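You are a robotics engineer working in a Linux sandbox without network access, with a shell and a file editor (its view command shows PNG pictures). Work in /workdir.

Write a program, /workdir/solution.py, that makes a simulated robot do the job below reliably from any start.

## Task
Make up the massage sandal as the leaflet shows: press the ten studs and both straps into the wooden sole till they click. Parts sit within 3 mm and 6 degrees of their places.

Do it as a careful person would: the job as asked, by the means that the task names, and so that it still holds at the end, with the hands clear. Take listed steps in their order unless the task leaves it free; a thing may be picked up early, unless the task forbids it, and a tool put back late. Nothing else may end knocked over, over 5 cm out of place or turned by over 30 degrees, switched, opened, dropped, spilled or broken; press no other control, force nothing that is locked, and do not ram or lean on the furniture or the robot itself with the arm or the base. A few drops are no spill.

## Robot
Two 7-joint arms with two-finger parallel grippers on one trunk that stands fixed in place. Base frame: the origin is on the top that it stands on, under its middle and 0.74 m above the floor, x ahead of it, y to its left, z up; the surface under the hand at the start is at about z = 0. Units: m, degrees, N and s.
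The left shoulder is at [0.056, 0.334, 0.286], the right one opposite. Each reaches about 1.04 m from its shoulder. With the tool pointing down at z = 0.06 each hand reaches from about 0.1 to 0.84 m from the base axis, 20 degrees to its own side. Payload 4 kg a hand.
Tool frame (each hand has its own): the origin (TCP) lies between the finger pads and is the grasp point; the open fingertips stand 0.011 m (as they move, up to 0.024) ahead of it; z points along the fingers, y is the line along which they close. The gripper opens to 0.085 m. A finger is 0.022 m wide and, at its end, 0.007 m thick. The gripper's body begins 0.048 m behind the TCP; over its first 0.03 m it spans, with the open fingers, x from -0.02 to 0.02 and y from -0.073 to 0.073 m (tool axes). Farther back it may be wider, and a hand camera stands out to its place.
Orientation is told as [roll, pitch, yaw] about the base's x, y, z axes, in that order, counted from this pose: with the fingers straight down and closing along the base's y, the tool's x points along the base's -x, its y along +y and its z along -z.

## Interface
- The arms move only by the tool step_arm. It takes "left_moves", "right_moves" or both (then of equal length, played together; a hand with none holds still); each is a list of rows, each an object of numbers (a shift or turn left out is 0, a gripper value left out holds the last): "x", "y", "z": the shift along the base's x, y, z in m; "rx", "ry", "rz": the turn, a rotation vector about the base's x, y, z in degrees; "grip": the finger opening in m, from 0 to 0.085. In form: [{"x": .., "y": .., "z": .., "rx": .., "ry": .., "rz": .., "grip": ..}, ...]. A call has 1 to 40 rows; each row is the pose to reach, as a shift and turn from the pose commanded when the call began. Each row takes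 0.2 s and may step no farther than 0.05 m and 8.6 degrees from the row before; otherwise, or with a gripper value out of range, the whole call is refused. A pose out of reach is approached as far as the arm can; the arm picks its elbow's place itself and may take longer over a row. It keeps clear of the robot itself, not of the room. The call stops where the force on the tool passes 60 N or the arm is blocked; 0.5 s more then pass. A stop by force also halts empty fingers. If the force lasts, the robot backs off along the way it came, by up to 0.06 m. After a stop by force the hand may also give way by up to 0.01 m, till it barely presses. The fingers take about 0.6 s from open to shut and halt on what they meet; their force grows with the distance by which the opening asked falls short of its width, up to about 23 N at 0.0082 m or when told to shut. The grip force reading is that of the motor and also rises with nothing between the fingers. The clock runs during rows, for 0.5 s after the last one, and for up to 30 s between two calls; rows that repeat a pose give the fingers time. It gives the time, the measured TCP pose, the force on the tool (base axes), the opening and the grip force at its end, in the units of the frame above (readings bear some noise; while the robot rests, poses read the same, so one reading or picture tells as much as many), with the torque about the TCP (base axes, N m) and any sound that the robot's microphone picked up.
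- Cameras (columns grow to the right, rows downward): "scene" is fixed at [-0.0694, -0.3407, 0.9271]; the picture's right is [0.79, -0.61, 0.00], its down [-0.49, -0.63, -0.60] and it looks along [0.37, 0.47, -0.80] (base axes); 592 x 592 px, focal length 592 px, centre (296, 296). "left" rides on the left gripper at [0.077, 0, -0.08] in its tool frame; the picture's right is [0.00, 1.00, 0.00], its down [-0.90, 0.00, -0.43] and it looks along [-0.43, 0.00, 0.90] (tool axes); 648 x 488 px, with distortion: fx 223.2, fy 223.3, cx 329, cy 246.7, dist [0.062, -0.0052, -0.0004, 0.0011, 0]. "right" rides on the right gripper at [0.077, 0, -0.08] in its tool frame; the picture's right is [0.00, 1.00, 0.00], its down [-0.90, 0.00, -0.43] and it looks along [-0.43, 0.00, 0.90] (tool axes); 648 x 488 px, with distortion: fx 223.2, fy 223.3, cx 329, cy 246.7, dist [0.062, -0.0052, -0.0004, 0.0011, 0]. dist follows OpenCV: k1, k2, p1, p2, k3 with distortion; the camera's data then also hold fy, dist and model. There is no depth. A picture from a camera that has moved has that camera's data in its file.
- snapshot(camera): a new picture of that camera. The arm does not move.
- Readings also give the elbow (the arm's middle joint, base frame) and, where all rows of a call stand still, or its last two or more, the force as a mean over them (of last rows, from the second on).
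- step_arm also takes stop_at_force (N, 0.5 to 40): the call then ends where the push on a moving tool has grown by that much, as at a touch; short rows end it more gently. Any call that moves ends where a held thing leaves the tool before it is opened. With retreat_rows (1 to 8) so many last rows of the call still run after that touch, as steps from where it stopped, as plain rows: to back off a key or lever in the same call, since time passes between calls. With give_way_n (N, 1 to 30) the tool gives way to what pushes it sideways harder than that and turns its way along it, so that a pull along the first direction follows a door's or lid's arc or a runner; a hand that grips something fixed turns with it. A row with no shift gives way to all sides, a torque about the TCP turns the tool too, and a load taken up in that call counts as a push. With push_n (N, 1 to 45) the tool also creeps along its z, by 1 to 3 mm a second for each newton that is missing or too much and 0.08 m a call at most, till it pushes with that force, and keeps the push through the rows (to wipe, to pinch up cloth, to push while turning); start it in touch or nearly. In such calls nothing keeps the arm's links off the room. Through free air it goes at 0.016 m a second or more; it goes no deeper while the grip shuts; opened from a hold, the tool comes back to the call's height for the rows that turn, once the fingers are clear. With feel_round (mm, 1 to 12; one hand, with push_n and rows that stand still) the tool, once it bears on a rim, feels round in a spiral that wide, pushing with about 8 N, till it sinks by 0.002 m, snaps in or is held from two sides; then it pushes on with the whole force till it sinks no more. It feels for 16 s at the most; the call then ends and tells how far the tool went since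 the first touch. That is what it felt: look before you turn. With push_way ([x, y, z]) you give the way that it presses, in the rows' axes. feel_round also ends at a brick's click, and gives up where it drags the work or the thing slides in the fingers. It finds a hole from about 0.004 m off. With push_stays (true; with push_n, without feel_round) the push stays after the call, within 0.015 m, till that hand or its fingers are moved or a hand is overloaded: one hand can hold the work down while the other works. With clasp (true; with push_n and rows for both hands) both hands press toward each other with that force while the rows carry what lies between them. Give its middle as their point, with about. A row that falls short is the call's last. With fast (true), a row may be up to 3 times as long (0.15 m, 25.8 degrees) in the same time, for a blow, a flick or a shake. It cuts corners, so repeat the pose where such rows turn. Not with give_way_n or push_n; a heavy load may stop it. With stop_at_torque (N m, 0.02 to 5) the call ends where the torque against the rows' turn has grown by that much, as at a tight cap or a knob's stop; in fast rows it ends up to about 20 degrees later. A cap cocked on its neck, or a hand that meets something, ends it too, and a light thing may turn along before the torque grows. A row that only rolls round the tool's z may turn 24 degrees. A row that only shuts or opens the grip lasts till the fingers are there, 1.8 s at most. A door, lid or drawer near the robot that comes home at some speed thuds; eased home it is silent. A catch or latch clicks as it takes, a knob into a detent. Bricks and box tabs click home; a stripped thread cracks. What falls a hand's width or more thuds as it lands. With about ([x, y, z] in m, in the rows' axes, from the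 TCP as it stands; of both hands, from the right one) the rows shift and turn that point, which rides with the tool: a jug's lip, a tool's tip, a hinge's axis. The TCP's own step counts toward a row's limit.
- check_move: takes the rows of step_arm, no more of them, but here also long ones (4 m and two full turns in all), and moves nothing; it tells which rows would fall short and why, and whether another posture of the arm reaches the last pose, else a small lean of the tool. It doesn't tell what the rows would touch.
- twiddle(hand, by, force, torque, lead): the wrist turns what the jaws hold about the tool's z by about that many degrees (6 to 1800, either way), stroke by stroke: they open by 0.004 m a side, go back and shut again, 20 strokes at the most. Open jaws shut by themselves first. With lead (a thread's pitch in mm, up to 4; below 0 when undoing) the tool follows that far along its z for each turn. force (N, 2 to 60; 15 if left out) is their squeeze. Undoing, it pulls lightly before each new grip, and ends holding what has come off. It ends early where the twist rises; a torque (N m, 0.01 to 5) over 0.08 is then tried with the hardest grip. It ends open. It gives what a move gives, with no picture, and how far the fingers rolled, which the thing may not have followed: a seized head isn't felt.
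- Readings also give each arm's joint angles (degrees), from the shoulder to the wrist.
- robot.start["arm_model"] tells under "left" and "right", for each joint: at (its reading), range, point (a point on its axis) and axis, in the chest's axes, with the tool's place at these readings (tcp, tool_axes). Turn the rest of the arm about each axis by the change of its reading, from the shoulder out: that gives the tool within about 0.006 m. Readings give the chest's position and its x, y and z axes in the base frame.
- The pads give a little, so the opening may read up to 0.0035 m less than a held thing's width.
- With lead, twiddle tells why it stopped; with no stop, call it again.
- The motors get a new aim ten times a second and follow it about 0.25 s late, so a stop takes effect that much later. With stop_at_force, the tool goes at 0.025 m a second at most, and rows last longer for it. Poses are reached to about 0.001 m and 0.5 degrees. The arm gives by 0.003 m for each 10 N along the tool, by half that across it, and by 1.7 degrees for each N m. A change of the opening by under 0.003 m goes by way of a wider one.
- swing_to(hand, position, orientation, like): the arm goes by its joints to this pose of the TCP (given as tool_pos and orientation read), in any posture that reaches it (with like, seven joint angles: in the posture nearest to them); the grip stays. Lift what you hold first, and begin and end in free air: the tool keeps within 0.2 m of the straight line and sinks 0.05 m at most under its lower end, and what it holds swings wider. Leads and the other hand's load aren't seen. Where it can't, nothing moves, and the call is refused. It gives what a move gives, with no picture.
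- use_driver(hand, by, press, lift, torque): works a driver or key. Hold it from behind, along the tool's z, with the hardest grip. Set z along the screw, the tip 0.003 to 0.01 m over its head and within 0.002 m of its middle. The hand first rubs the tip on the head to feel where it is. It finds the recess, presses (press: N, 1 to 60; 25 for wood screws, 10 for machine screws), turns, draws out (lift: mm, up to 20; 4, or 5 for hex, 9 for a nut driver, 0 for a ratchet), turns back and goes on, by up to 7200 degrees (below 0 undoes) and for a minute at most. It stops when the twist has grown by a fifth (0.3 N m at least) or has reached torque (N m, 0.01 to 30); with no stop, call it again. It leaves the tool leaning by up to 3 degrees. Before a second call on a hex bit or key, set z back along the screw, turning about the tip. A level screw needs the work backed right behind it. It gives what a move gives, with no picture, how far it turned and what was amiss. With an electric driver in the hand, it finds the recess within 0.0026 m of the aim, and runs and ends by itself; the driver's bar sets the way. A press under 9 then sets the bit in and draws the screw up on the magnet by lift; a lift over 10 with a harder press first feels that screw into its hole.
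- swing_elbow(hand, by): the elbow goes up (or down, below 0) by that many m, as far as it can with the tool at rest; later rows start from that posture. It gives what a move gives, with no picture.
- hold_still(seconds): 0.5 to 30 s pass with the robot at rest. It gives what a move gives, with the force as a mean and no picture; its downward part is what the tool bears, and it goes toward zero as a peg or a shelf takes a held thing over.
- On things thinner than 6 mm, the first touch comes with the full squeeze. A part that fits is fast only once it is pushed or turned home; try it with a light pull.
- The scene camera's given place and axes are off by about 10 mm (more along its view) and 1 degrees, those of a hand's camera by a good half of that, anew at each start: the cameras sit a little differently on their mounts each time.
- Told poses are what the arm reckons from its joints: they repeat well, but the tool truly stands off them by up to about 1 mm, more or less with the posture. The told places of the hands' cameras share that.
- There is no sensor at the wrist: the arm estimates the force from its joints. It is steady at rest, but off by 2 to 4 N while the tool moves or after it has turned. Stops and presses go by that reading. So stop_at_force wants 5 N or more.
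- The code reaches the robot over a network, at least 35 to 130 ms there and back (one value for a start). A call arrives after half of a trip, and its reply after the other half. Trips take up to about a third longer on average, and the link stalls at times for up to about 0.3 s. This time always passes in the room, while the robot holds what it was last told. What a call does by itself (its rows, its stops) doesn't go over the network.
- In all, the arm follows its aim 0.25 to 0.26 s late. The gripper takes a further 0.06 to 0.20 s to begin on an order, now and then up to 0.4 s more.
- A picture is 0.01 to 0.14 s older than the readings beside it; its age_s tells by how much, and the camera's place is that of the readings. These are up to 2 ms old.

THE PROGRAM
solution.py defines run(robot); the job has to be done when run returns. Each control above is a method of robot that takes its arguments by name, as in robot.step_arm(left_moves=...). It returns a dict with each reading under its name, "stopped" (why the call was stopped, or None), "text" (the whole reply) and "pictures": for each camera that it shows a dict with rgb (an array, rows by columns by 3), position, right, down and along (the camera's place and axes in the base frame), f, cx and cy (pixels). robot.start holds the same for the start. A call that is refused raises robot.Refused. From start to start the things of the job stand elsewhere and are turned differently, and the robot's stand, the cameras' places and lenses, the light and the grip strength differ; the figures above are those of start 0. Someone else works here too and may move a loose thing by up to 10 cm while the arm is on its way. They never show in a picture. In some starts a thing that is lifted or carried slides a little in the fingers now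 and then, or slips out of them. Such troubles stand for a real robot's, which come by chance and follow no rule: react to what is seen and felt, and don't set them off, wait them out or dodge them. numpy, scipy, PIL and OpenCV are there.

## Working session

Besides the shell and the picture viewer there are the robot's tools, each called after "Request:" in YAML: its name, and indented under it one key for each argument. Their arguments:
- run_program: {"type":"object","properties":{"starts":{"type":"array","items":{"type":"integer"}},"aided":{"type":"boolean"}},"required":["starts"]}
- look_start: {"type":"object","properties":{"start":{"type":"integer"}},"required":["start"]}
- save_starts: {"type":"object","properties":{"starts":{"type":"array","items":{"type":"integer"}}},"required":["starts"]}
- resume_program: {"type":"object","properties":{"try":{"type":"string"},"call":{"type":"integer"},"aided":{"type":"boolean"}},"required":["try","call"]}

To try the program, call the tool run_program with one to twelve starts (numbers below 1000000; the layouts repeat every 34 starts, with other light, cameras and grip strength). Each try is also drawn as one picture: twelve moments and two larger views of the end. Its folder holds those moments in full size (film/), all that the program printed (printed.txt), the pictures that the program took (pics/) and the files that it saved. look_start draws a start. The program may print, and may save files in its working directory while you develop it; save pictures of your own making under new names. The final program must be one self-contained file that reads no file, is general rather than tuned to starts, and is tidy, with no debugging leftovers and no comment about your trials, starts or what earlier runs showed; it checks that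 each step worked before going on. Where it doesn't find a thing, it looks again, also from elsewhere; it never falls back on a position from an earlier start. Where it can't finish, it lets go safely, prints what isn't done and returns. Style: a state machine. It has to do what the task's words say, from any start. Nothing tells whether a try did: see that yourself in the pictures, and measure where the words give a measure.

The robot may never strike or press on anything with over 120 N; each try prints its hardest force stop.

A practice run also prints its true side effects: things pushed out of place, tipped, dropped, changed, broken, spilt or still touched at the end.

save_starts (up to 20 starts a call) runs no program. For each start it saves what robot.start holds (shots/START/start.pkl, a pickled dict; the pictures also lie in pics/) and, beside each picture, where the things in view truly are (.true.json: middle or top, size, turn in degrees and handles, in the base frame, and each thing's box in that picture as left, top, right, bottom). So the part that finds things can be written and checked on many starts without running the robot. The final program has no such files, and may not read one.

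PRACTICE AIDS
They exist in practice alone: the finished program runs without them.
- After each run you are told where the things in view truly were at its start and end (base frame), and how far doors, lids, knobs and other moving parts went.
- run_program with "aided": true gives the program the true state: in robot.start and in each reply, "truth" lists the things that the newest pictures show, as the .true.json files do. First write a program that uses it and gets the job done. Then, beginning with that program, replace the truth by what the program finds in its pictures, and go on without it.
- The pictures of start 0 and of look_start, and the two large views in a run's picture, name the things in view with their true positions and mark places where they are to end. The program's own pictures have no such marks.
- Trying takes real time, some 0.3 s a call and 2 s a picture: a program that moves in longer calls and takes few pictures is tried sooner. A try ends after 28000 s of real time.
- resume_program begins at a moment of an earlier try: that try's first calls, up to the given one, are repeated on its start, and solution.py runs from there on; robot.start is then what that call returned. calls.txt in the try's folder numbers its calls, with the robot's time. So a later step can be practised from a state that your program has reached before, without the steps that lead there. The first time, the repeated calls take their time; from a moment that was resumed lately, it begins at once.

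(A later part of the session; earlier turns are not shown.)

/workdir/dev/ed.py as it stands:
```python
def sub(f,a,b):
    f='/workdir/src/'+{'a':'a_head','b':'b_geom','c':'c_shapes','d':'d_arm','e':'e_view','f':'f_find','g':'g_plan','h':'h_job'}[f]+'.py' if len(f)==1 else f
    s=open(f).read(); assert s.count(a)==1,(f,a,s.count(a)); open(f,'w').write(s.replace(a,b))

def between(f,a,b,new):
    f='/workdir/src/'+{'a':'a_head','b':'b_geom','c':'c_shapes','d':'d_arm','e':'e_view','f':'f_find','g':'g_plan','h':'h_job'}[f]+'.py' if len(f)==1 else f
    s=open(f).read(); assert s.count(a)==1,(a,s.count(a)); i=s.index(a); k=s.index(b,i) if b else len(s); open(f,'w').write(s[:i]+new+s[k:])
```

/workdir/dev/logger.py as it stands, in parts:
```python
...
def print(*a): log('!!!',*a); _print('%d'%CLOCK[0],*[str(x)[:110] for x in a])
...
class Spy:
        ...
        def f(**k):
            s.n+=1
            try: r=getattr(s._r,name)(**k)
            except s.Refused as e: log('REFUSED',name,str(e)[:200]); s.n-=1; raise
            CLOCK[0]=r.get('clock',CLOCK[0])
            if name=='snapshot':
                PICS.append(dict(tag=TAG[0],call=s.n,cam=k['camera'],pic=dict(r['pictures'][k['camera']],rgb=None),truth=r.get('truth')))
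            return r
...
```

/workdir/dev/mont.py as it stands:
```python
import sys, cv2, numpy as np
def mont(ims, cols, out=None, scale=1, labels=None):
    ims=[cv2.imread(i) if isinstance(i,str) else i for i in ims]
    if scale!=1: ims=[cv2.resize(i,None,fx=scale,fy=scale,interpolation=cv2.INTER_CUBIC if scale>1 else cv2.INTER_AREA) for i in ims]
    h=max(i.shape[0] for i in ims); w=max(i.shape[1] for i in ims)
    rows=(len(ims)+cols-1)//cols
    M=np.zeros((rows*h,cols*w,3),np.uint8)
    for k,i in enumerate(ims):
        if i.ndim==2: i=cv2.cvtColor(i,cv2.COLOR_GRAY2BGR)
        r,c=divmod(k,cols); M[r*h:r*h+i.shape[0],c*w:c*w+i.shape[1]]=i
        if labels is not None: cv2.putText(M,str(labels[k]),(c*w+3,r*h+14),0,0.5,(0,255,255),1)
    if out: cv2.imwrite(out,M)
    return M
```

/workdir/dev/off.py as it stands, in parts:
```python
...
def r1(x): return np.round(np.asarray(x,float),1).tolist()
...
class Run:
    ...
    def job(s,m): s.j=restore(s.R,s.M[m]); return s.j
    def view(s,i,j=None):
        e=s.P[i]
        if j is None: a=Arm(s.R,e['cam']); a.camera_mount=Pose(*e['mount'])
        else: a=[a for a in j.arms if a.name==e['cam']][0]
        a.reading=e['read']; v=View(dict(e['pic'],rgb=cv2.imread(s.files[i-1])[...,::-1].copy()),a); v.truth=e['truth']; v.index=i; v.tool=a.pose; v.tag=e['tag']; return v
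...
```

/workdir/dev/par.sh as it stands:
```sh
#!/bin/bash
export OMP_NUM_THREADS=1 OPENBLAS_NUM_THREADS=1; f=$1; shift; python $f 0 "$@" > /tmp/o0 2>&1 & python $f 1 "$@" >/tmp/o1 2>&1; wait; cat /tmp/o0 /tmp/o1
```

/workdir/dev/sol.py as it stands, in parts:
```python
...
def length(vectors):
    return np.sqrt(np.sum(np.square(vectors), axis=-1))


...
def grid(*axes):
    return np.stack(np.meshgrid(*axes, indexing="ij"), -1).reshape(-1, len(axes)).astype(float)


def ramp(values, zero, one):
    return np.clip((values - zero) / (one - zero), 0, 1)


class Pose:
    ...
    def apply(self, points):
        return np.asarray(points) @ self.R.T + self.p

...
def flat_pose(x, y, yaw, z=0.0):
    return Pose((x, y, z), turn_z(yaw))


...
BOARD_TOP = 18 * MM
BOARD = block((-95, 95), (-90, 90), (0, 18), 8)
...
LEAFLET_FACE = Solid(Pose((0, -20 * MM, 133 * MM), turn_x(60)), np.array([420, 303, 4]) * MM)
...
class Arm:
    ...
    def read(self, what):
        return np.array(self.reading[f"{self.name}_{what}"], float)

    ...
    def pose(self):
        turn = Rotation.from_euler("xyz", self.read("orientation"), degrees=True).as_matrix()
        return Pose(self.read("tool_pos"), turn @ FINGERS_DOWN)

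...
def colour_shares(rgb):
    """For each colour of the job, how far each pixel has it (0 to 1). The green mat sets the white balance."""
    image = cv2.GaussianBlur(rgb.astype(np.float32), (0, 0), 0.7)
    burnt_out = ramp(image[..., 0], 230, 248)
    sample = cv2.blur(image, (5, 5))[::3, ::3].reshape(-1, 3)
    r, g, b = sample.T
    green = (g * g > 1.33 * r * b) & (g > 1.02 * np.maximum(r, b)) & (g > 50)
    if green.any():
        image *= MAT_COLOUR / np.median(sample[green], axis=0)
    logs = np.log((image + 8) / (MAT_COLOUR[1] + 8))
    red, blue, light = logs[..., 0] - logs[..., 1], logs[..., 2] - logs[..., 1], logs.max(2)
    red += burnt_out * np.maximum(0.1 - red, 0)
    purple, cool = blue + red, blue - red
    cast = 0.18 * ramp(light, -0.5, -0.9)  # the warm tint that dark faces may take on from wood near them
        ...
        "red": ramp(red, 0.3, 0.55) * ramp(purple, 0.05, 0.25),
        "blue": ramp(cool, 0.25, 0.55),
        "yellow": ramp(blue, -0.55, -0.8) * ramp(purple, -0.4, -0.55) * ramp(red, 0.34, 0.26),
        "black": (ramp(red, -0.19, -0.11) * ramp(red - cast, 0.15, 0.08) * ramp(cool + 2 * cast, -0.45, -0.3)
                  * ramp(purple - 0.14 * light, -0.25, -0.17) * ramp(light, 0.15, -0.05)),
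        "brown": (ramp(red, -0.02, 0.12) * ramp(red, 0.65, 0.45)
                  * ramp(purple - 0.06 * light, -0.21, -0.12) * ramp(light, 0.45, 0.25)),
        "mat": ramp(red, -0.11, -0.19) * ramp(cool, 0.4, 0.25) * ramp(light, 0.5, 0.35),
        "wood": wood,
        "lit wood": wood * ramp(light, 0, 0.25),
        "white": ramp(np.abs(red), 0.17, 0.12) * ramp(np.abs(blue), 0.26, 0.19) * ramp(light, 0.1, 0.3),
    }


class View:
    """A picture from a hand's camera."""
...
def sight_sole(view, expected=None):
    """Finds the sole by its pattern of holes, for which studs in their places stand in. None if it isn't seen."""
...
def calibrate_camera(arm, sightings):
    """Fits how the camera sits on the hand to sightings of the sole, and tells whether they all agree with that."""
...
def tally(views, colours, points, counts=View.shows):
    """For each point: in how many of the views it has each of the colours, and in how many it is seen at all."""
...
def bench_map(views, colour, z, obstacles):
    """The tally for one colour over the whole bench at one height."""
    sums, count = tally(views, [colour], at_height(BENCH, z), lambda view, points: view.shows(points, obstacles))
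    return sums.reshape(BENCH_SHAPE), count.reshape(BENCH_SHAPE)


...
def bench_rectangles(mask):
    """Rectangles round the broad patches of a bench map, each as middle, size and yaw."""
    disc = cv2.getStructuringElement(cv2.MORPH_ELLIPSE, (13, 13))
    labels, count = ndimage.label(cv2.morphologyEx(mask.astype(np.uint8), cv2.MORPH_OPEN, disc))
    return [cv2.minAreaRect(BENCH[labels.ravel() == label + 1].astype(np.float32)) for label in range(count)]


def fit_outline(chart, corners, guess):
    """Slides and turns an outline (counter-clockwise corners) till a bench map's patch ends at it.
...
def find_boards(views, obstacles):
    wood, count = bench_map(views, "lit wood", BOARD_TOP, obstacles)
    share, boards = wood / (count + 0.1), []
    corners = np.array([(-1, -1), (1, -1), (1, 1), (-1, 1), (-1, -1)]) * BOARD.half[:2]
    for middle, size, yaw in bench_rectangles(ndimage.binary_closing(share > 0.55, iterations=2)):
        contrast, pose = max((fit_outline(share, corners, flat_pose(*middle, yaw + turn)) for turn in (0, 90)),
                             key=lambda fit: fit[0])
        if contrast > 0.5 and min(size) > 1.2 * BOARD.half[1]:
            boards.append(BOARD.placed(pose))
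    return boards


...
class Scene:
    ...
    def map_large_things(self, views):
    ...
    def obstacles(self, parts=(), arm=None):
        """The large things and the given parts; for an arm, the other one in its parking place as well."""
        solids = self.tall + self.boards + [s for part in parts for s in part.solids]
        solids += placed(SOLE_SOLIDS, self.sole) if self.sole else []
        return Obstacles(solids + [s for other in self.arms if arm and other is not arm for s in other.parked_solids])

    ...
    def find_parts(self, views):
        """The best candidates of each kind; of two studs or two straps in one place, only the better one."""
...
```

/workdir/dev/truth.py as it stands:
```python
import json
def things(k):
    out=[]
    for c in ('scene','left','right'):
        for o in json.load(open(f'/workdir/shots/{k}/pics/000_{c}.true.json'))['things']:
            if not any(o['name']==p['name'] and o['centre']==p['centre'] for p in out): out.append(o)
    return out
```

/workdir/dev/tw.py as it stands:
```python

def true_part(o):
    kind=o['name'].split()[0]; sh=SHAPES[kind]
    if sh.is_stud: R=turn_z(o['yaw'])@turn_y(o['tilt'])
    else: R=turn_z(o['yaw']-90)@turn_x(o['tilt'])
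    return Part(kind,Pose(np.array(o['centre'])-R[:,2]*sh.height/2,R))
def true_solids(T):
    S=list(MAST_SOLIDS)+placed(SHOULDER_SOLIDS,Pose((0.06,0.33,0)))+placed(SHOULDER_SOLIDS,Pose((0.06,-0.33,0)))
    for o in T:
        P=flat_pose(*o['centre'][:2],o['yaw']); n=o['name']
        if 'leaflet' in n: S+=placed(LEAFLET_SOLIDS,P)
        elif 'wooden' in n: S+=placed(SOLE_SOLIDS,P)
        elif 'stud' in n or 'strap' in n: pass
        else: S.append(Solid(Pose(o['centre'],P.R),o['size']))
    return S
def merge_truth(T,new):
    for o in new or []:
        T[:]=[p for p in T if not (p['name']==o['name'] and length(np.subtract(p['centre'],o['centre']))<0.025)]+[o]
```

```bash
cd /workdir; cat > /tmp/e.py <<'E'
exec(open('dev/ed.py').read())
sub('e','''    burnt_out = ramp(image[..., 0], 230, 248)
''','''    burnt_out = ramp(image[..., 0], 230, 248)
    glare = burnt_out * ramp(image[..., 1], 230, 248) * ramp(image[..., 2], 250, 240)
''')
sub('e','''        "wood": wood,
''','''        "wood": np.maximum(wood, glare),
''')
E
python /tmp/e.py; cat > /tmp/a.py <<'E'
exec(open('/workdir/dev/off.py').read())
R=Run('039_start135')
def gained(v,g):
    e=R.P[v.index]; v.arm.reading=e['read']
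    return View(dict(e['pic'],rgb=np.clip(v.rgb.astype(float)*g,0,255).astype(np.uint8)),v.arm)
for g in (1,1.07,1.15):
    j=R.job(2)
    print(g,[ (lambda s:len(s.holes) if s else 0)(sight_sole(gained(R.view(i,j),g))) for i in list(range(1,7))+list(range(17,29))])
    V=[gained(R.view(i,j),g if i<7 else 1.5*g) for i in range(1,13)]
    j.scene.map_large_things(V); print('boards',[r1(b.pose.p*1000) for b in j.scene.boards],'leaflet',bool(j.scene.leaflet),len(j.scene.tall))
    S=[sight_sole(gained(R.view(i,j),g)) for i in range(17,21)]; S=[s for s in S if s]
    print(calibrate_camera(j.arms[0],S),j.arms[0].camera_mount.p*1000)
    S=[sight_sole(R.view(i,j)) for i in range(13,17)]; calibrate_camera(j.arms[1],S)
    j.scene.map_large_things(V); P=j.scene.find_parts(V); print([(p.kind,r1(p.middle*1000)) for p in P],len(P))
E
python /tmp/a.py
```

```text
1 [0, 13, 13, 13, 0, 0, 14, 14, 13, 14, 14, 14, 13, 14, 14, 14, 13, 13]
boards [] leaflet True 21
True [ 1.43  0.35 -3.8 ]
[('brown', [478.2, 460.8, 35.3]), ('black', [437.3, -46.2, 27.5]), ('blue', [437.4, 355.3, 12.5]), ('red', [157.0, 308.6, 12.0]), ('yellow', [447.2, 49.3, 13.7]), ('red', [192.1, 521.9, 12.0]), ('blue', [226.5, 44.2, 12.5]), ('red', [211.7, 202.6, 12.0]), ('blue', [195.4, -47.9, 12.5]), ('blue', [183.3, 161.8, 12.5]), ('yellow', [400.0, 55.5, 7.0]), ('yellow', [431.2, 294.7, 13.7])] 12
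1.07 [0, 10, 13, 0, 0, 0, 14, 14, 12, 13, 11, 14, 9, 13, 14, 12, 10, 10]
boards [] leaflet True 21
True [ 1.4   0.41 -3.83]
[('brown', [478.2, 460.7, 35.2]), ('black', [437.6, -46.6, 27.5]), ('yellow', [447.2, 49.2, 13.7]), ('blue', [437.4, 355.3, 12.5]), ('blue', [226.5, 44.1, 12.5]), ('red', [157.0, 308.5, 12.0]), ('blue', [195.4, -47.7, 12.5]), ('red', [211.7, 202.5, 12.0]), ('blue', [183.4, 161.8, 12.5]), ('yellow', [400.1, 55.5, 7.0]), ('yellow', [431.4, 294.7, 13.7]), ('red', [192.5, 523.0, 12.0])] 12
1.15 [0, 0, 11, 0, 0, 0, 14, 13, 0, 0, 0, 11, 0, 0, 12, 0, 0, 0]
boards [] leaflet True 21
True [ 2.18  0.46 -3.79]
[('brown', [478.6, 460.3, 35.2]), ('black', [437.4, -46.6, 27.5]), ('yellow', [447.0, 49.3, 13.7]), ('blue', [226.5, 44.2, 12.5]), ('blue', [195.2, -47.4, 12.5]), ('blue', [437.2, 355.3, 12.5]), ('blue', [183.5, 162.1, 12.5]), ('red', [211.7, 203.1, 12.0]), ('red', [157.1, 309.2, 12.0]), ('yellow', [431.3, 294.7, 13.7]), ('yellow', [400.0, 55.3, 7.0]), ('red', [192.2, 522.4, 12.0])] 12
```

```bash
cd /workdir; cat > /tmp/a.py <<'E'
exec(open('/workdir/dev/off.py').read())
R=Run('039_start135')
def gained(v,g):
    e=R.P[v.index]; v.arm.reading=e['read']
    return View(dict(e['pic'],rgb=np.clip(v.rgb.astype(float)*g,0,255).astype(np.uint8)),v.arm)
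ims=[]
for gl,gr in ((1,1),(1.1,1),(1,1.3),(1,1.5)):
    j=R.job(2)
    V=[gained(R.view(i,j),gl if i<7 else gr) for i in range(1,13)]
    j.scene.map_large_things(V); print(gl,gr,'boards',[r1(b.pose.p*1000) for b in j.scene.boards],'leaflet',bool(j.scene.leaflet),len(j.scene.tall))
    j.scene.tall=list(j.scene.fixed); j.scene.boards=[]
    w,c=bench_map(V,'lit wood',BOARD_TOP,j.scene.obstacles()); ims.append(np.uint8(255*w/(c+0.1)))
    if gl==gr==1: top=np.hstack([cv2.resize(f(V[i]),(350,264)) for i in (2,10) for f in (bgr,labels)])
cv2.imwrite('v/a.png',np.vstack([top,cv2.cvtColor(np.hstack(ims),cv2.COLOR_GRAY2BGR)]))
E
python /tmp/a.py
```

```text
1 1 boards [] leaflet True 21
1.1 1 boards [] leaflet True 21
1 1.3 boards [] leaflet True 21
1 1.5 boards [] leaflet True 21
```

View /workdir/v/a.png

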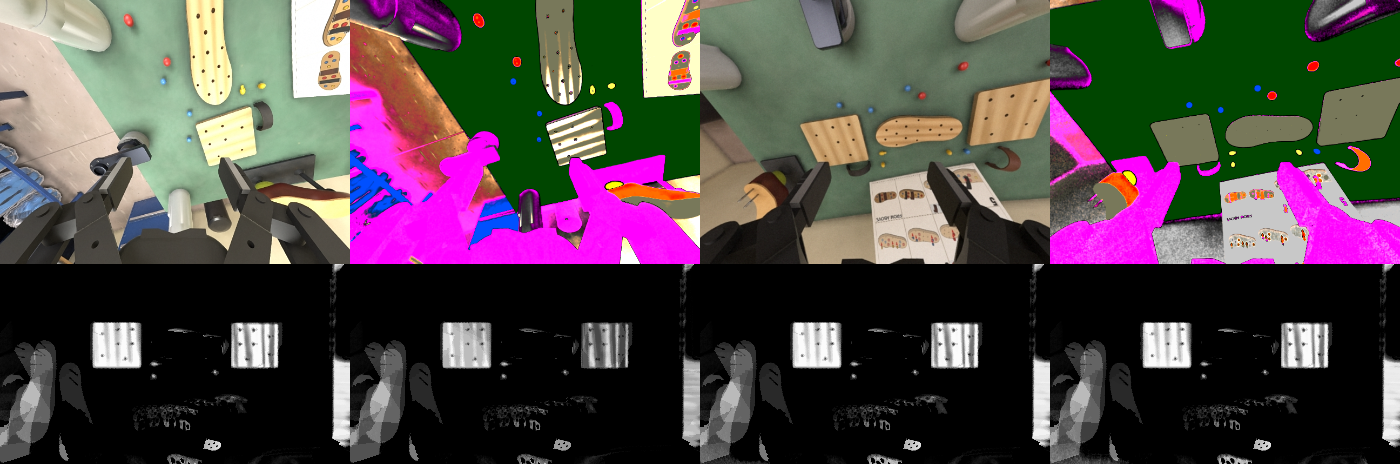

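```bash
cd /workdir; cat > /tmp/a.py <<'E'
exec(open('/workdir/dev/off.py').read())
for name in ('039_start135','039_start134','039_start130'):
    R=Run(name)
    j=R.job(2)
    V=[R.view(i,j) for i in range(1,13)]
    j.scene.map_large_things(V); print(len(j.scene.boards), len(R.job(4).scene.boards))
    j.scene.tall=list(j.scene.fixed); j.scene.boards=[]
    wood, count = bench_map(V, "lit wood", BOARD_TOP, j.scene.obstacles())
    share, boards = wood / (count + 0.1), []
    corners = np.array([(-1, -1), (1, -1), (1, 1), (-1, 1), (-1, -1)]) * BOARD.half[:2]
    for middle, size, yaw in bench_rectangles(ndimage.binary_closing(share > 0.55, iterations=2)):
        contrast, pose = max((fit_outline(share, corners, flat_pose(*middle, yaw + turn)) for turn in (0, 90)), key=lambda fit: fit[0])
        print(middle,size,yaw,contrast,pose.p)
E
python /tmp/a.py
```

```text
0 0
(0.32199999690055847, -0.09399999678134918) (0.18799999356269836, 0.18000000715255737) 90.0 0.47112814867116776 [ 0.32 -0.1   0.  ]
(0.3233574628829956, 0.45450684428215027) (0.17960606515407562, 0.17618131637573242) 87.27368927001953 0.4715115464408986 [0.32 0.46 0.  ]
(0.5520000457763672, 0.800000011920929) (0.328000009059906, 0.0559999942779541) 0.0 0.24745210374774948 [0.47 0.74 0.  ]
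(0.5410587787628174, -0.4417646527290344) (0.06888014078140259, 0.12514837086200714) 75.96376037597656 0.07830763481486747 [ 0.61 -0.47  0.  ]
0 2
(0.2759999930858612, -0.17599999904632568) (0.18400001525878906, 0.18400000035762787) 90.0 0.243415860829852 [ 0.28 -0.18  0.  ]
(0.2800000011920929, 0.4180000126361847) (0.18800002336502075, 0.17599999904632568) 90.0 0.3436450913011564 [0.28 0.42 0.  ]
(0.5040000081062317, 0.777999997138977) (0.10000002384185791, 0.3440000116825104) 90.0 0.2568796390648564 [0.42 0.74 0.  ]
(0.4959999918937683, -0.5099999904632568) (0.08800002932548523, 0.07599997520446777) -0.0 0.04456422643448541 [ 0.49 -0.53  0.  ]
1 2
(0.3240000009536743, -0.09399999678134918) (0.18799999356269836, 0.17599999904632568) 90.0 0.48776429284498785 [ 0.32 -0.09  0.  ]
(0.3272532820701599, 0.46558722853660583) (0.17897677421569824, 0.1886793076992035) 4.969733715057373 0.5840465618498293 [0.33 0.47 0.  ]
(0.5440000295639038, 0.8020000457763672) (0.328000009059906, 0.05199998617172241) -0.0 0.25078827523924846 [0.51 0.75 0.  ]
(0.551800012588501, -0.4366000294685364) (0.07462973892688751, 0.11384199559688568) 71.56507110595703 0.08494148439943054 [ 0.61 -0.46  0.  ]
```

```bash
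cd /workdir; cat > dev/t_glare.py <<'E'
exec(open('/workdir/dev/off.py').read())
R=Run('039_start135')
def gained(v,g):
    e=R.P[v.index]; v.arm.reading=e['read']
    return View(dict(e['pic'],rgb=np.clip(v.rgb.astype(float)*g,0,255).astype(np.uint8)),v.arm)
ims=[]
for gl,gr in ((1,1),(1.07,1),(1,1.5),(1.07,1.6)):
    j=R.job(2)
    for a,r in zip(j.arms,(range(17,21),range(13,17))): calibrate_camera(a,[sight_sole(R.view(i,j)) for i in r])
    V=[gained(R.view(i,j),gl if i<7 or i==17 else gr) for i in list(range(1,14))+[17]]
    j.scene.map_large_things(V); print(gl,gr,'boards',[r1(b.pose.p*1000) for b in j.scene.boards],'leaflet',bool(j.scene.leaflet),len(j.scene.tall))
    j.scene.tall=list(j.scene.fixed); j.scene.boards=[]
    wood, count = bench_map(V, "lit wood", BOARD_TOP, j.scene.obstacles())
    share, boards = wood / (count + 0.1), []
    corners = np.array([(-1, -1), (1, -1), (1, 1), (-1, 1), (-1, -1)]) * BOARD.half[:2]
    for middle, size, yaw in bench_rectangles(ndimage.binary_closing(share > 0.55, iterations=2)):
        contrast, pose = max((fit_outline(share, corners, flat_pose(*middle, yaw + turn)) for turn in (0, 90)), key=lambda fit: fit[0])
        print('   ',np.round(size,3),round(contrast,2),pose.p)
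E
python dev/t_glare.py
```

```text
1 1 boards [[324.0, -96.2, 9.0], [323.8, 454.2, 9.0]] leaflet True 17
    [0.18 0.18] 0.62 [ 0.32 -0.1   0.  ]
    [0.18 0.18] 0.59 [0.32 0.45 0.  ]
    [0.33 0.06] 0.23 [0.51 0.74 0.  ]
    [0.07 0.09] 0.06 [ 0.61 -0.44  0.  ]
1.07 1 boards [[324.0, -96.9, 9.0]] leaflet True 19
    [0.18 0.18] 0.53 [ 0.32 -0.1   0.  ]
    [0.17 0.07] 0.46 [0.32 0.45 0.  ]
    [0.05 0.05] 0.16 [0.32 0.46 0.  ]
    [0.33 0.06] 0.2 [0.61 0.74 0.  ]
    [0.07 0.09] 0.05 [ 0.62 -0.45  0.  ]
1 1.5 boards [[324.0, -96.0, 9.0], [323.2, 454.2, 9.0]] leaflet True 17
    [0.18 0.18] 0.61 [ 0.32 -0.1   0.  ]
    [0.18 0.18] 0.58 [0.32 0.45 0.  ]
    [0.33 0.06] 0.23 [0.51 0.74 0.  ]
    [0.07 0.09] 0.06 [ 0.61 -0.44  0.  ]
1.07 1.6 boards [] leaflet True 21
    [0.18 0.17] 0.44 [ 0.32 -0.1   0.  ]
    [0.06 0.06] 0.34 [0.32 0.45 0.  ]
    [0.33 0.06] 0.2 [0.61 0.74 0.  ]
    [0.07 0.09] 0.06 [ 0.61 -0.45  0.  ]
```

```bash
cd /workdir; cat > /tmp/e.py <<'E'
exec(open('dev/ed.py').read())
sub('e','''    glare = burnt_out * ramp(image[..., 1], 230, 248) * ramp(image[..., 2], 250, 240)
''','''    glaring_wood = burnt_out * ramp(image[..., 1], 238, 250) * ramp(image[..., 2], 250, 240)
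''')
sub('e','''        "wood": np.maximum(wood, glare),
        "lit wood": wood * ramp(light, 0, 0.25),
''','''        "wood": np.maximum(wood, glaring_wood),
        "lit wood": np.maximum(wood * ramp(light, 0, 0.25), glaring_wood),
''')
sub('f','''        if contrast > 0.5 and min(size) > 1.2 * BOARD.half[1]:''','''        if contrast > 0.4 and min(size) > 1.2 * BOARD.half[1] and max(size) < 3 * BOARD.half[0]:''')
E
python /tmp/e.py; python dev/t_glare.py; cat > dev/t_board.py <<'E'
exec(open('/workdir/dev/off.py').read())
names=[os.path.basename(d) for d in sorted(glob.glob('/workdir/runs/02[467]_*')+glob.glob('/workdir/runs/03[49]_*'))]
for name in names[int(sys.argv[1])::2]:
    try: R=Run(name); j=R.job(4)
    except Exception as e: print(name,'skip',e); continue
    if j.uncalibrated: continue
    cal=[i for i,e in enumerate(R.P[:30]) if e.get('tag')=='calibrate']
    V=[R.view(i,j) for i in list(range(1,cal[0]+1))+[cal[4]]]
    j.scene.map_large_things(V); n=len(j.scene.boards); lf=j.scene.leaflet
    face=lf[0].pose.apply(grid(np.linspace(-0.9, 0.9, 12), np.linspace(-0.95, 0, 8), [1]) * LEAFLET_FACE.half)
    g,c=tally(V,['lit wood'],face)
    j.scene.tall=list(j.scene.fixed); j.scene.boards=[]
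    wood, count = bench_map(V, "lit wood", BOARD_TOP, j.scene.obstacles())
    share, out = wood / (count + 0.1), []
    corners = np.array([(-1, -1), (1, -1), (1, 1), (-1, 1), (-1, -1)]) * BOARD.half[:2]
    for middle, size, yaw in bench_rectangles(ndimage.binary_closing(share > 0.55, iterations=2)):
        contrast, pose = max((fit_outline(share, corners, flat_pose(*middle, yaw + turn)) for turn in (0, 90)), key=lambda fit: fit[0])
        if contrast>0.27: out.append((round(float(contrast),2),int(size[0]*1000),int(size[1]*1000)))
    S=[sight_sole(v) for v in V]
    print(name,n,'leafwood %.2f'%(g.sum()/c.sum()),out,'false soles',sum(length(s.sole.p-j.scene.sole.p)>0.01 for s in S if s))
E
dev/par.sh dev/t_board.py
```

```text
1 1 boards [[324.0, -96.9, 9.0], [323.1, 454.5, 9.0]] leaflet True 17
    [0.18 0.18] 0.7 [ 0.32 -0.1   0.  ]
    [0.18 0.18] 0.63 [0.32 0.45 0.  ]
    [0.33 0.06] 0.23 [0.51 0.74 0.  ]
    [0.07 0.09] 0.06 [ 0.61 -0.44  0.  ]
1.07 1 boards [[324.0, -96.4, 9.0], [323.0, 454.6, 9.0]] leaflet True 17
    [0.18 0.18] 0.7 [ 0.32 -0.1   0.  ]
    [0.18 0.18] 0.62 [0.32 0.45 0.  ]
    [0.33 0.06] 0.2 [0.6  0.75 0.  ]
    [0.07 0.09] 0.07 [ 0.61 -0.44  0.  ]
1 1.5 boards [[324.0, -96.2, 9.0], [323.6, 454.6, 9.0]] leaflet True 17
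    [0.18 0.18] 0.69 [ 0.32 -0.1   0.  ]
    [0.18 0.18] 0.62 [0.32 0.45 0.  ]
    [0.33 0.06] 0.23 [0.51 0.74 0.  ]
    [0.07 0.09] 0.06 [ 0.61 -0.44  0.  ]
    [0.06 0.12] 0.31 [ 0.71 -0.46  0.  ]
1.07 1.6 boards [[324.0, -96.6, 9.0], [322.9, 454.8, 9.0]] leaflet True 17
    [0.18 0.18] 0.68 [ 0.32 -0.1   0.  ]
    [0.18 0.18] 0.61 [0.32 0.45 0.  ]
    [0.33 0.06] 0.2 [0.6  0.75 0.  ]
    [0.07 0.09] 0.06 [ 0.62 -0.45  0.  ]
    [0.05 0.05] 0.07 [ 0.7  -0.53  0.  ]
    [0.09 0.12] 0.4 [ 0.71 -0.47  0.  ]
024_start36 2 leafwood 0.05 [(0.68, 187, 175), (0.72, 180, 190)] false soles 0
024_start55 2 leafwood 0.07 [(0.71, 183, 175), (0.73, 180, 190)] false soles 0
024_start57 2 leafwood 0.12 [(0.28, 256, 51), (0.75, 189, 179), (0.73, 183, 176)] false soles 0
024_start59 2 leafwood 0.05 [(0.77, 175, 187), (0.73, 187, 175)] false soles 0
024_start61 2 leafwood 0.17 [(0.74, 187, 175), (0.72, 189, 178), (0.27, 331, 55)] false soles 0
026_start102 2 leafwood 0.07 [(0.71, 184, 175), (0.76, 183, 175)] false soles 0
026_start104 2 leafwood 0.05 [(0.72, 183, 175), (0.72, 180, 190)] false soles 0
026_start106 2 leafwood 0.05 [(0.74, 175, 183), (0.74, 183, 176)] false soles 0
026_start108 2 leafwood 0.08 [(0.65, 187, 175), (0.75, 183, 175)] false soles 0
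026_start110 2 leafwood 0.03 [(0.71, 190, 179), (0.73, 187, 175)] false soles 0
026_start112 2 leafwood 0.05 [(0.75, 187, 176), (0.7, 183, 176)] false soles 0
027_start114 2 leafwood 0.06 [(0.72, 187, 175), (0.74, 190, 180)] false soles 0
027_start116 2 leafwood 0.04 [(0.7, 184, 175), (0.73, 175, 151), (0.27, 103, 319)] false soles 0
027_start118 2 leafwood 0.13 [(0.66, 187, 175), (0.77, 183, 183)] false soles 0
027_start120 2 leafwood 0.04 [(0.76, 187, 175), (0.69, 187, 175)] false soles 0
027_start122 2 leafwood 0.05 [(0.66, 171, 151), (0.73, 178, 189)] false soles 0
027_start124 2 leafwood 0.06 [(0.7, 190, 182), (0.69, 187, 175)] false soles 0
034_start126 2 leafwood 0.05 [(0.6, 187, 175), (0.68, 179, 189)] false soles 0
034_start128 2 leafwood 0.10 [(0.63, 187, 175), (0.69, 187, 175)] false soles 0
034_start136 2 leafwood 0.04 [(0.73, 187, 175), (0.73, 183, 175)] false soles 0
034_start140 2 leafwood 0.04 [(0.74, 187, 175), (0.72, 183, 176)] false soles 0
034_start149 2 leafwood 0.12 [(0.76, 187, 175), (0.7, 175, 151)] false soles 0
034_start153 2 leafwood 0.06 [(0.71, 189, 179), (0.72, 183, 180)] false soles 0
039_start130 2 leafwood 0.07 [(0.72, 187, 175), (0.72, 178, 189)] false soles 0
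039_start132 2 leafwood 0.05 [(0.72, 184, 175), (0.71, 187, 175)] false soles 0
039_start134 2 leafwood 0.05 [(0.75, 187, 179), (0.73, 188, 179)] false soles 0
039_start137 2 leafwood 0.05 [(0.71, 151, 175), (0.74, 187, 175)] false soles 0
039_start141 2 leafwood 0.05 [(0.7, 175, 187), (0.66, 183, 187)] false soles 0
039_start143 2 leafwood 0.11 [(0.76, 184, 175), (0.68, 187, 175)] false soles 0
024_start40 2 leafwood 0.03 [(0.71, 175, 187), (0.76, 183, 175)] false soles 0
024_start56 2 leafwood 0.06 [(0.72, 190, 181), (0.77, 183, 175)] false soles 0
024_start58 2 leafwood 0.04 [(0.68, 175, 183), (0.73, 178, 191)] false soles 0
024_start60 2 leafwood 0.06 [(0.7, 183, 187), (0.69, 183, 175)] false soles 0
024_start66 2 leafwood 0.05 [(0.7, 188, 179), (0.64, 178, 188)] false soles 0
026_start103 2 leafwood 0.06 [(0.64, 148, 180), (0.64, 183, 175)] false soles 0
026_start105 2 leafwood 0.05 [(0.76, 175, 187), (0.7, 154, 180)] false soles 0
026_start107 2 leafwood 0.06 [(0.75, 187, 175), (0.68, 187, 175)] false soles 0
026_start109 2 leafwood 0.16 [(0.71, 184, 175), (0.68, 187, 175)] false soles 0
026_start111 2 leafwood 0.06 [(0.68, 189, 178), (0.69, 179, 188)] false soles 0
026_start113 2 leafwood 0.05 [(0.68, 175, 183), (0.7, 179, 190)] false soles 0
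027_start115 2 leafwood 0.19 [(0.71, 183, 175), (0.67, 178, 149)] false soles 0
027_start117 2 leafwood 0.17 [(0.71, 187, 180), (0.69, 183, 175)] false soles 0
027_start119 2 leafwood 0.05 [(0.72, 189, 180), (0.68, 187, 180)] false soles 0
027_start121 2 leafwood 0.05 [(0.65, 187, 175), (0.62, 183, 175)] false soles 0
027_start123 2 leafwood 0.06 [(0.7, 187, 175), (0.76, 179, 190)] false soles 0
027_start125 2 leafwood 0.05 [(0.69, 190, 179), (0.72, 183, 175)] false soles 0
034_start127 2 leafwood 0.06 [(0.65, 187, 180), (0.7, 183, 175)] false soles 0
034_start129 2 leafwood 0.06 [(0.7, 184, 175), (0.69, 189, 179)] false soles 0
034_start138 2 leafwood 0.05 [(0.74, 183, 175), (0.72, 179, 190)] false soles 0
034_start146 2 leafwood 0.05 [(0.71, 179, 187), (0.71, 187, 175)] false soles 0
034_start152 2 leafwood 0.29 [(0.62, 183, 175), (0.71, 183, 183)] false soles 0
034_start154 2 leafwood 0.04 [(0.73, 187, 175), (0.72, 183, 175)] false soles 0
039_start131 2 leafwood 0.03 [(0.69, 179, 189), (0.75, 187, 175)] false soles 0
039_start133 2 leafwood 0.06 [(0.62, 184, 175), (0.58, 184, 175)] false soles 0
039_start135 2 leafwood 0.08 [(0.59, 184, 175), (0.49, 183, 175)] false soles 0
039_start139 2 leafwood 0.04 [(0.71, 187, 176), (0.67, 155, 179)] false soles 0
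039_start142 2 leafwood 0.05 [(0.72, 187, 175), (0.65, 183, 175), (0.27, 55, 315)] false soles 0
039_start170 2 leafwood 0.05 [(0.76, 187, 175), (0.71, 183, 175), (0.27, 311, 104)] false soles 0
```

```bash
cd /workdir; cat runs/039_start134/printed.txt | head -30; grep -nE "!!!|heard|snap|pop|plan " runs/039_start134/log.txt | cut -c1-260 | head -50
```

```text
388 INSERT: something is in the way above the sole
588 INSERT: something is in the way above the sole
705 INSPECT: the red part is not where it was seen
766 CHOOSE: no loose red part is in sight
846 CHOOSE: no loose red part is in sight
916 CHOOSE: no loose red part is in sight
995 CHOOSE: no loose red part is in sight
1066 CHOOSE: no loose red part is in sight
1141 CHOOSE: no loose red part is in sight
1222 CHOOSE: no loose red part is in sight
1298 CHOOSE: no loose red part is in sight
1369 CHOOSE: no loose red part is in sight
1446 CHOOSE: no loose red part is in sight
1518 CHOOSE: no loose red part is in sight
1602 CHOOSE: no loose red part is in sight
1684 CHOOSE: no loose red part is in sight
1763 CHOOSE: no loose red part is in sight
1844 CHOOSE: no loose red part is in sight
1924 CHOOSE: no loose red part is in sight
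1998 CHOOSE: no loose red part is in sight
2033 Not done: these parts are not pressed in: red, blue, blue, yellow, yellow, yellow, black, brown.
rss 252 MB cpu 421
90: 141.0 == make_plan m6 0
91: 141.0    plan left c5.0 w20/33 a30 lean 30>30 IN cpu 0.8
107: 160.7   #63 l 3 [244.8, 223.3, 71.1] err [0.2, -0.1, -15.0] 0.7 F [0.2, 0.6, 0.8] gap 19.6 j3 19 push_n=15 feel_r=4 ['the left tool went since the first touch: [0.0007, 0.0002, -0.0009]', 'heard: snap', 'stopped in row 3 (left hand): it sank and bears aga
123: 171.6 == make_plan m14 1
124: 171.6    plan right c1.4 w20/33 a0 lean 0>0 IN cpu 1.2
144: 204.4   #82 r 3 [231.1, 79.5, 69.1] err [0.7, -0.1, -15.6] 0.5 F [0.2, -0.2, 3.8] gap 19.9 j3 -34 push_n=15 feel_r=4 ['the right tool went since the first touch: [0.0, 0.0001, -0.0009]', 'heard: snap', 'stopped in row 3 (right hand): it sank and bears aga
163: 222.6 == make_plan m22 2
164: 222.6    plan left c0.6 w20/33 a0 lean 0>0 IN cpu 1.1
181: 242.6   #102 l 3 [272.5, 83.1, 69.1] err [-0.5, 0.5, -16.5] 0.7 F [-0.6, -1.9, 2.8] gap 19.9 j3 26 push_n=15 feel_r=4 ['the left tool went since the first touch: [-0.0002, 0.0009, -0.001]', 'heard: snap', 'stopped in row 3 (left hand): it sank and bears a
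197: 252.2 == make_plan m30 3
198: 252.2    plan left c6.0 w16/29 a30 lean 30>30 IN cpu 0.9
217: 275.8   #122 l 3 [263.2, 189.0, 71.2] err [0.0, -0.2, -15.0] 0.3 F [-0.8, 0.0, 0.7] gap 15.6 j3 -9 push_n=15 feel_r=4 ['the left tool went since the first touch: [0.0, -0.0002, -0.0008]', 'heard: snap', 'stopped in row 3 (left hand): it sank and bears aga
238: 298.5 == make_plan m38 4
239: 298.5    plan right c2.7 w16/29 a0 lean 0>0 IN cpu 1.7
260: 337.6   #146 r 3 [226.5, 189.7, 69.2] err [0.0, 1.0, -15.4] 0.3 F [-0.6, 0.5, 1.5] gap 15.6 j3 -40 push_n=15 feel_r=4 ['the right tool went since the first touch: [0.0, 0.0, -0.0008]', 'heard: snap', 'stopped in row 3 (right hand): it sank and bears again
279: 356.1 == make_plan m46 5
280: 356.1    plan right c1.4 w16/29 a0 lean 0>0 IN cpu 0.9
304: 388.0   #171 r 3 [255.4, 50.2, 69.2] err [1.9, 0.9, 31.8] 0.4 F [-0.6, -2.3, 4.9] gap 16.1 j3 6 stop_a=10 ['heard: pop', 'stopped in row 1 (right hand): the force on the tool changed by as much as was asked; the commanded pose now l']
305: 388.0 !!! INSERT: something is in the way above the sole
307: 388.7   #172 r 1 [257.3, 51.1, 101.0] err [-0.5, -0.1, 0.4] 0.3 F [1.2, -1.6, 5.5] gap 16.1 j3 6  ['heard: snap']
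374: 492.2 == make_plan m57 5
375: 492.2    plan left c13.6 w16/29 a43 lean 47>43 [260.8, -154.3, 27.7] cpu 0.5
424: 558.5 == make_plan m63 5
425: 558.5    plan left c5.5 w16/29 a0 lean 0>0 IN cpu 1.6
441: 586.8   #261 l 25 [257.0, 51.5, 104.2] err [-0.8, -0.0, 0.5] 0.5 F [2.1, 0.0, 0.6] gap 15.6 j3 24  ['heard: pop']
446: 588.6 !!! INSERT: something is in the way above the sole
521: 705.1 !!! INSPECT: the red part is not where it was seen
566: 766.3 !!! CHOOSE: no loose red part is in sight
611: 846.3 !!! CHOOSE: no loose red part is in sight
654: 916.4 !!! CHOOSE: no loose red part is in sight
699: 995.6 !!! CHOOSE: no loose red part is in sight
742:1066.1 !!! CHOOSE: no loose red part is in sight
787:1141.5 !!! CHOOSE: no loose red part is in sight
829:1222.4 !!! CHOOSE: no loose red part is in sight
873:1298.2 !!! CHOOSE: no loose red part is in sight
917:1369.6 !!! CHOOSE: no loose red part is in sight
963:1446.1 !!! CHOOSE: no loose red part is in sight
1005:1518.5 !!! CHOOSE: no loose red part is in sight
1051:1602.6 !!! CHOOSE: no loose red part is in sight
1095:1684.3 !!! CHOOSE: no loose red part is in sight
1140:1763.2 !!! CHOOSE: no loose red part is in sight
1182:1844.1 !!! CHOOSE: no loose red part is in sight
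1225:1924.4 !!! CHOOSE: no loose red part is in sight
1267:1998.3 !!! CHOOSE: no loose red part is in sight
1273:2033.4 !!! Not done: these parts are not pressed in: red, blue, blue, yellow, yellow, yellow, black, brown.
```

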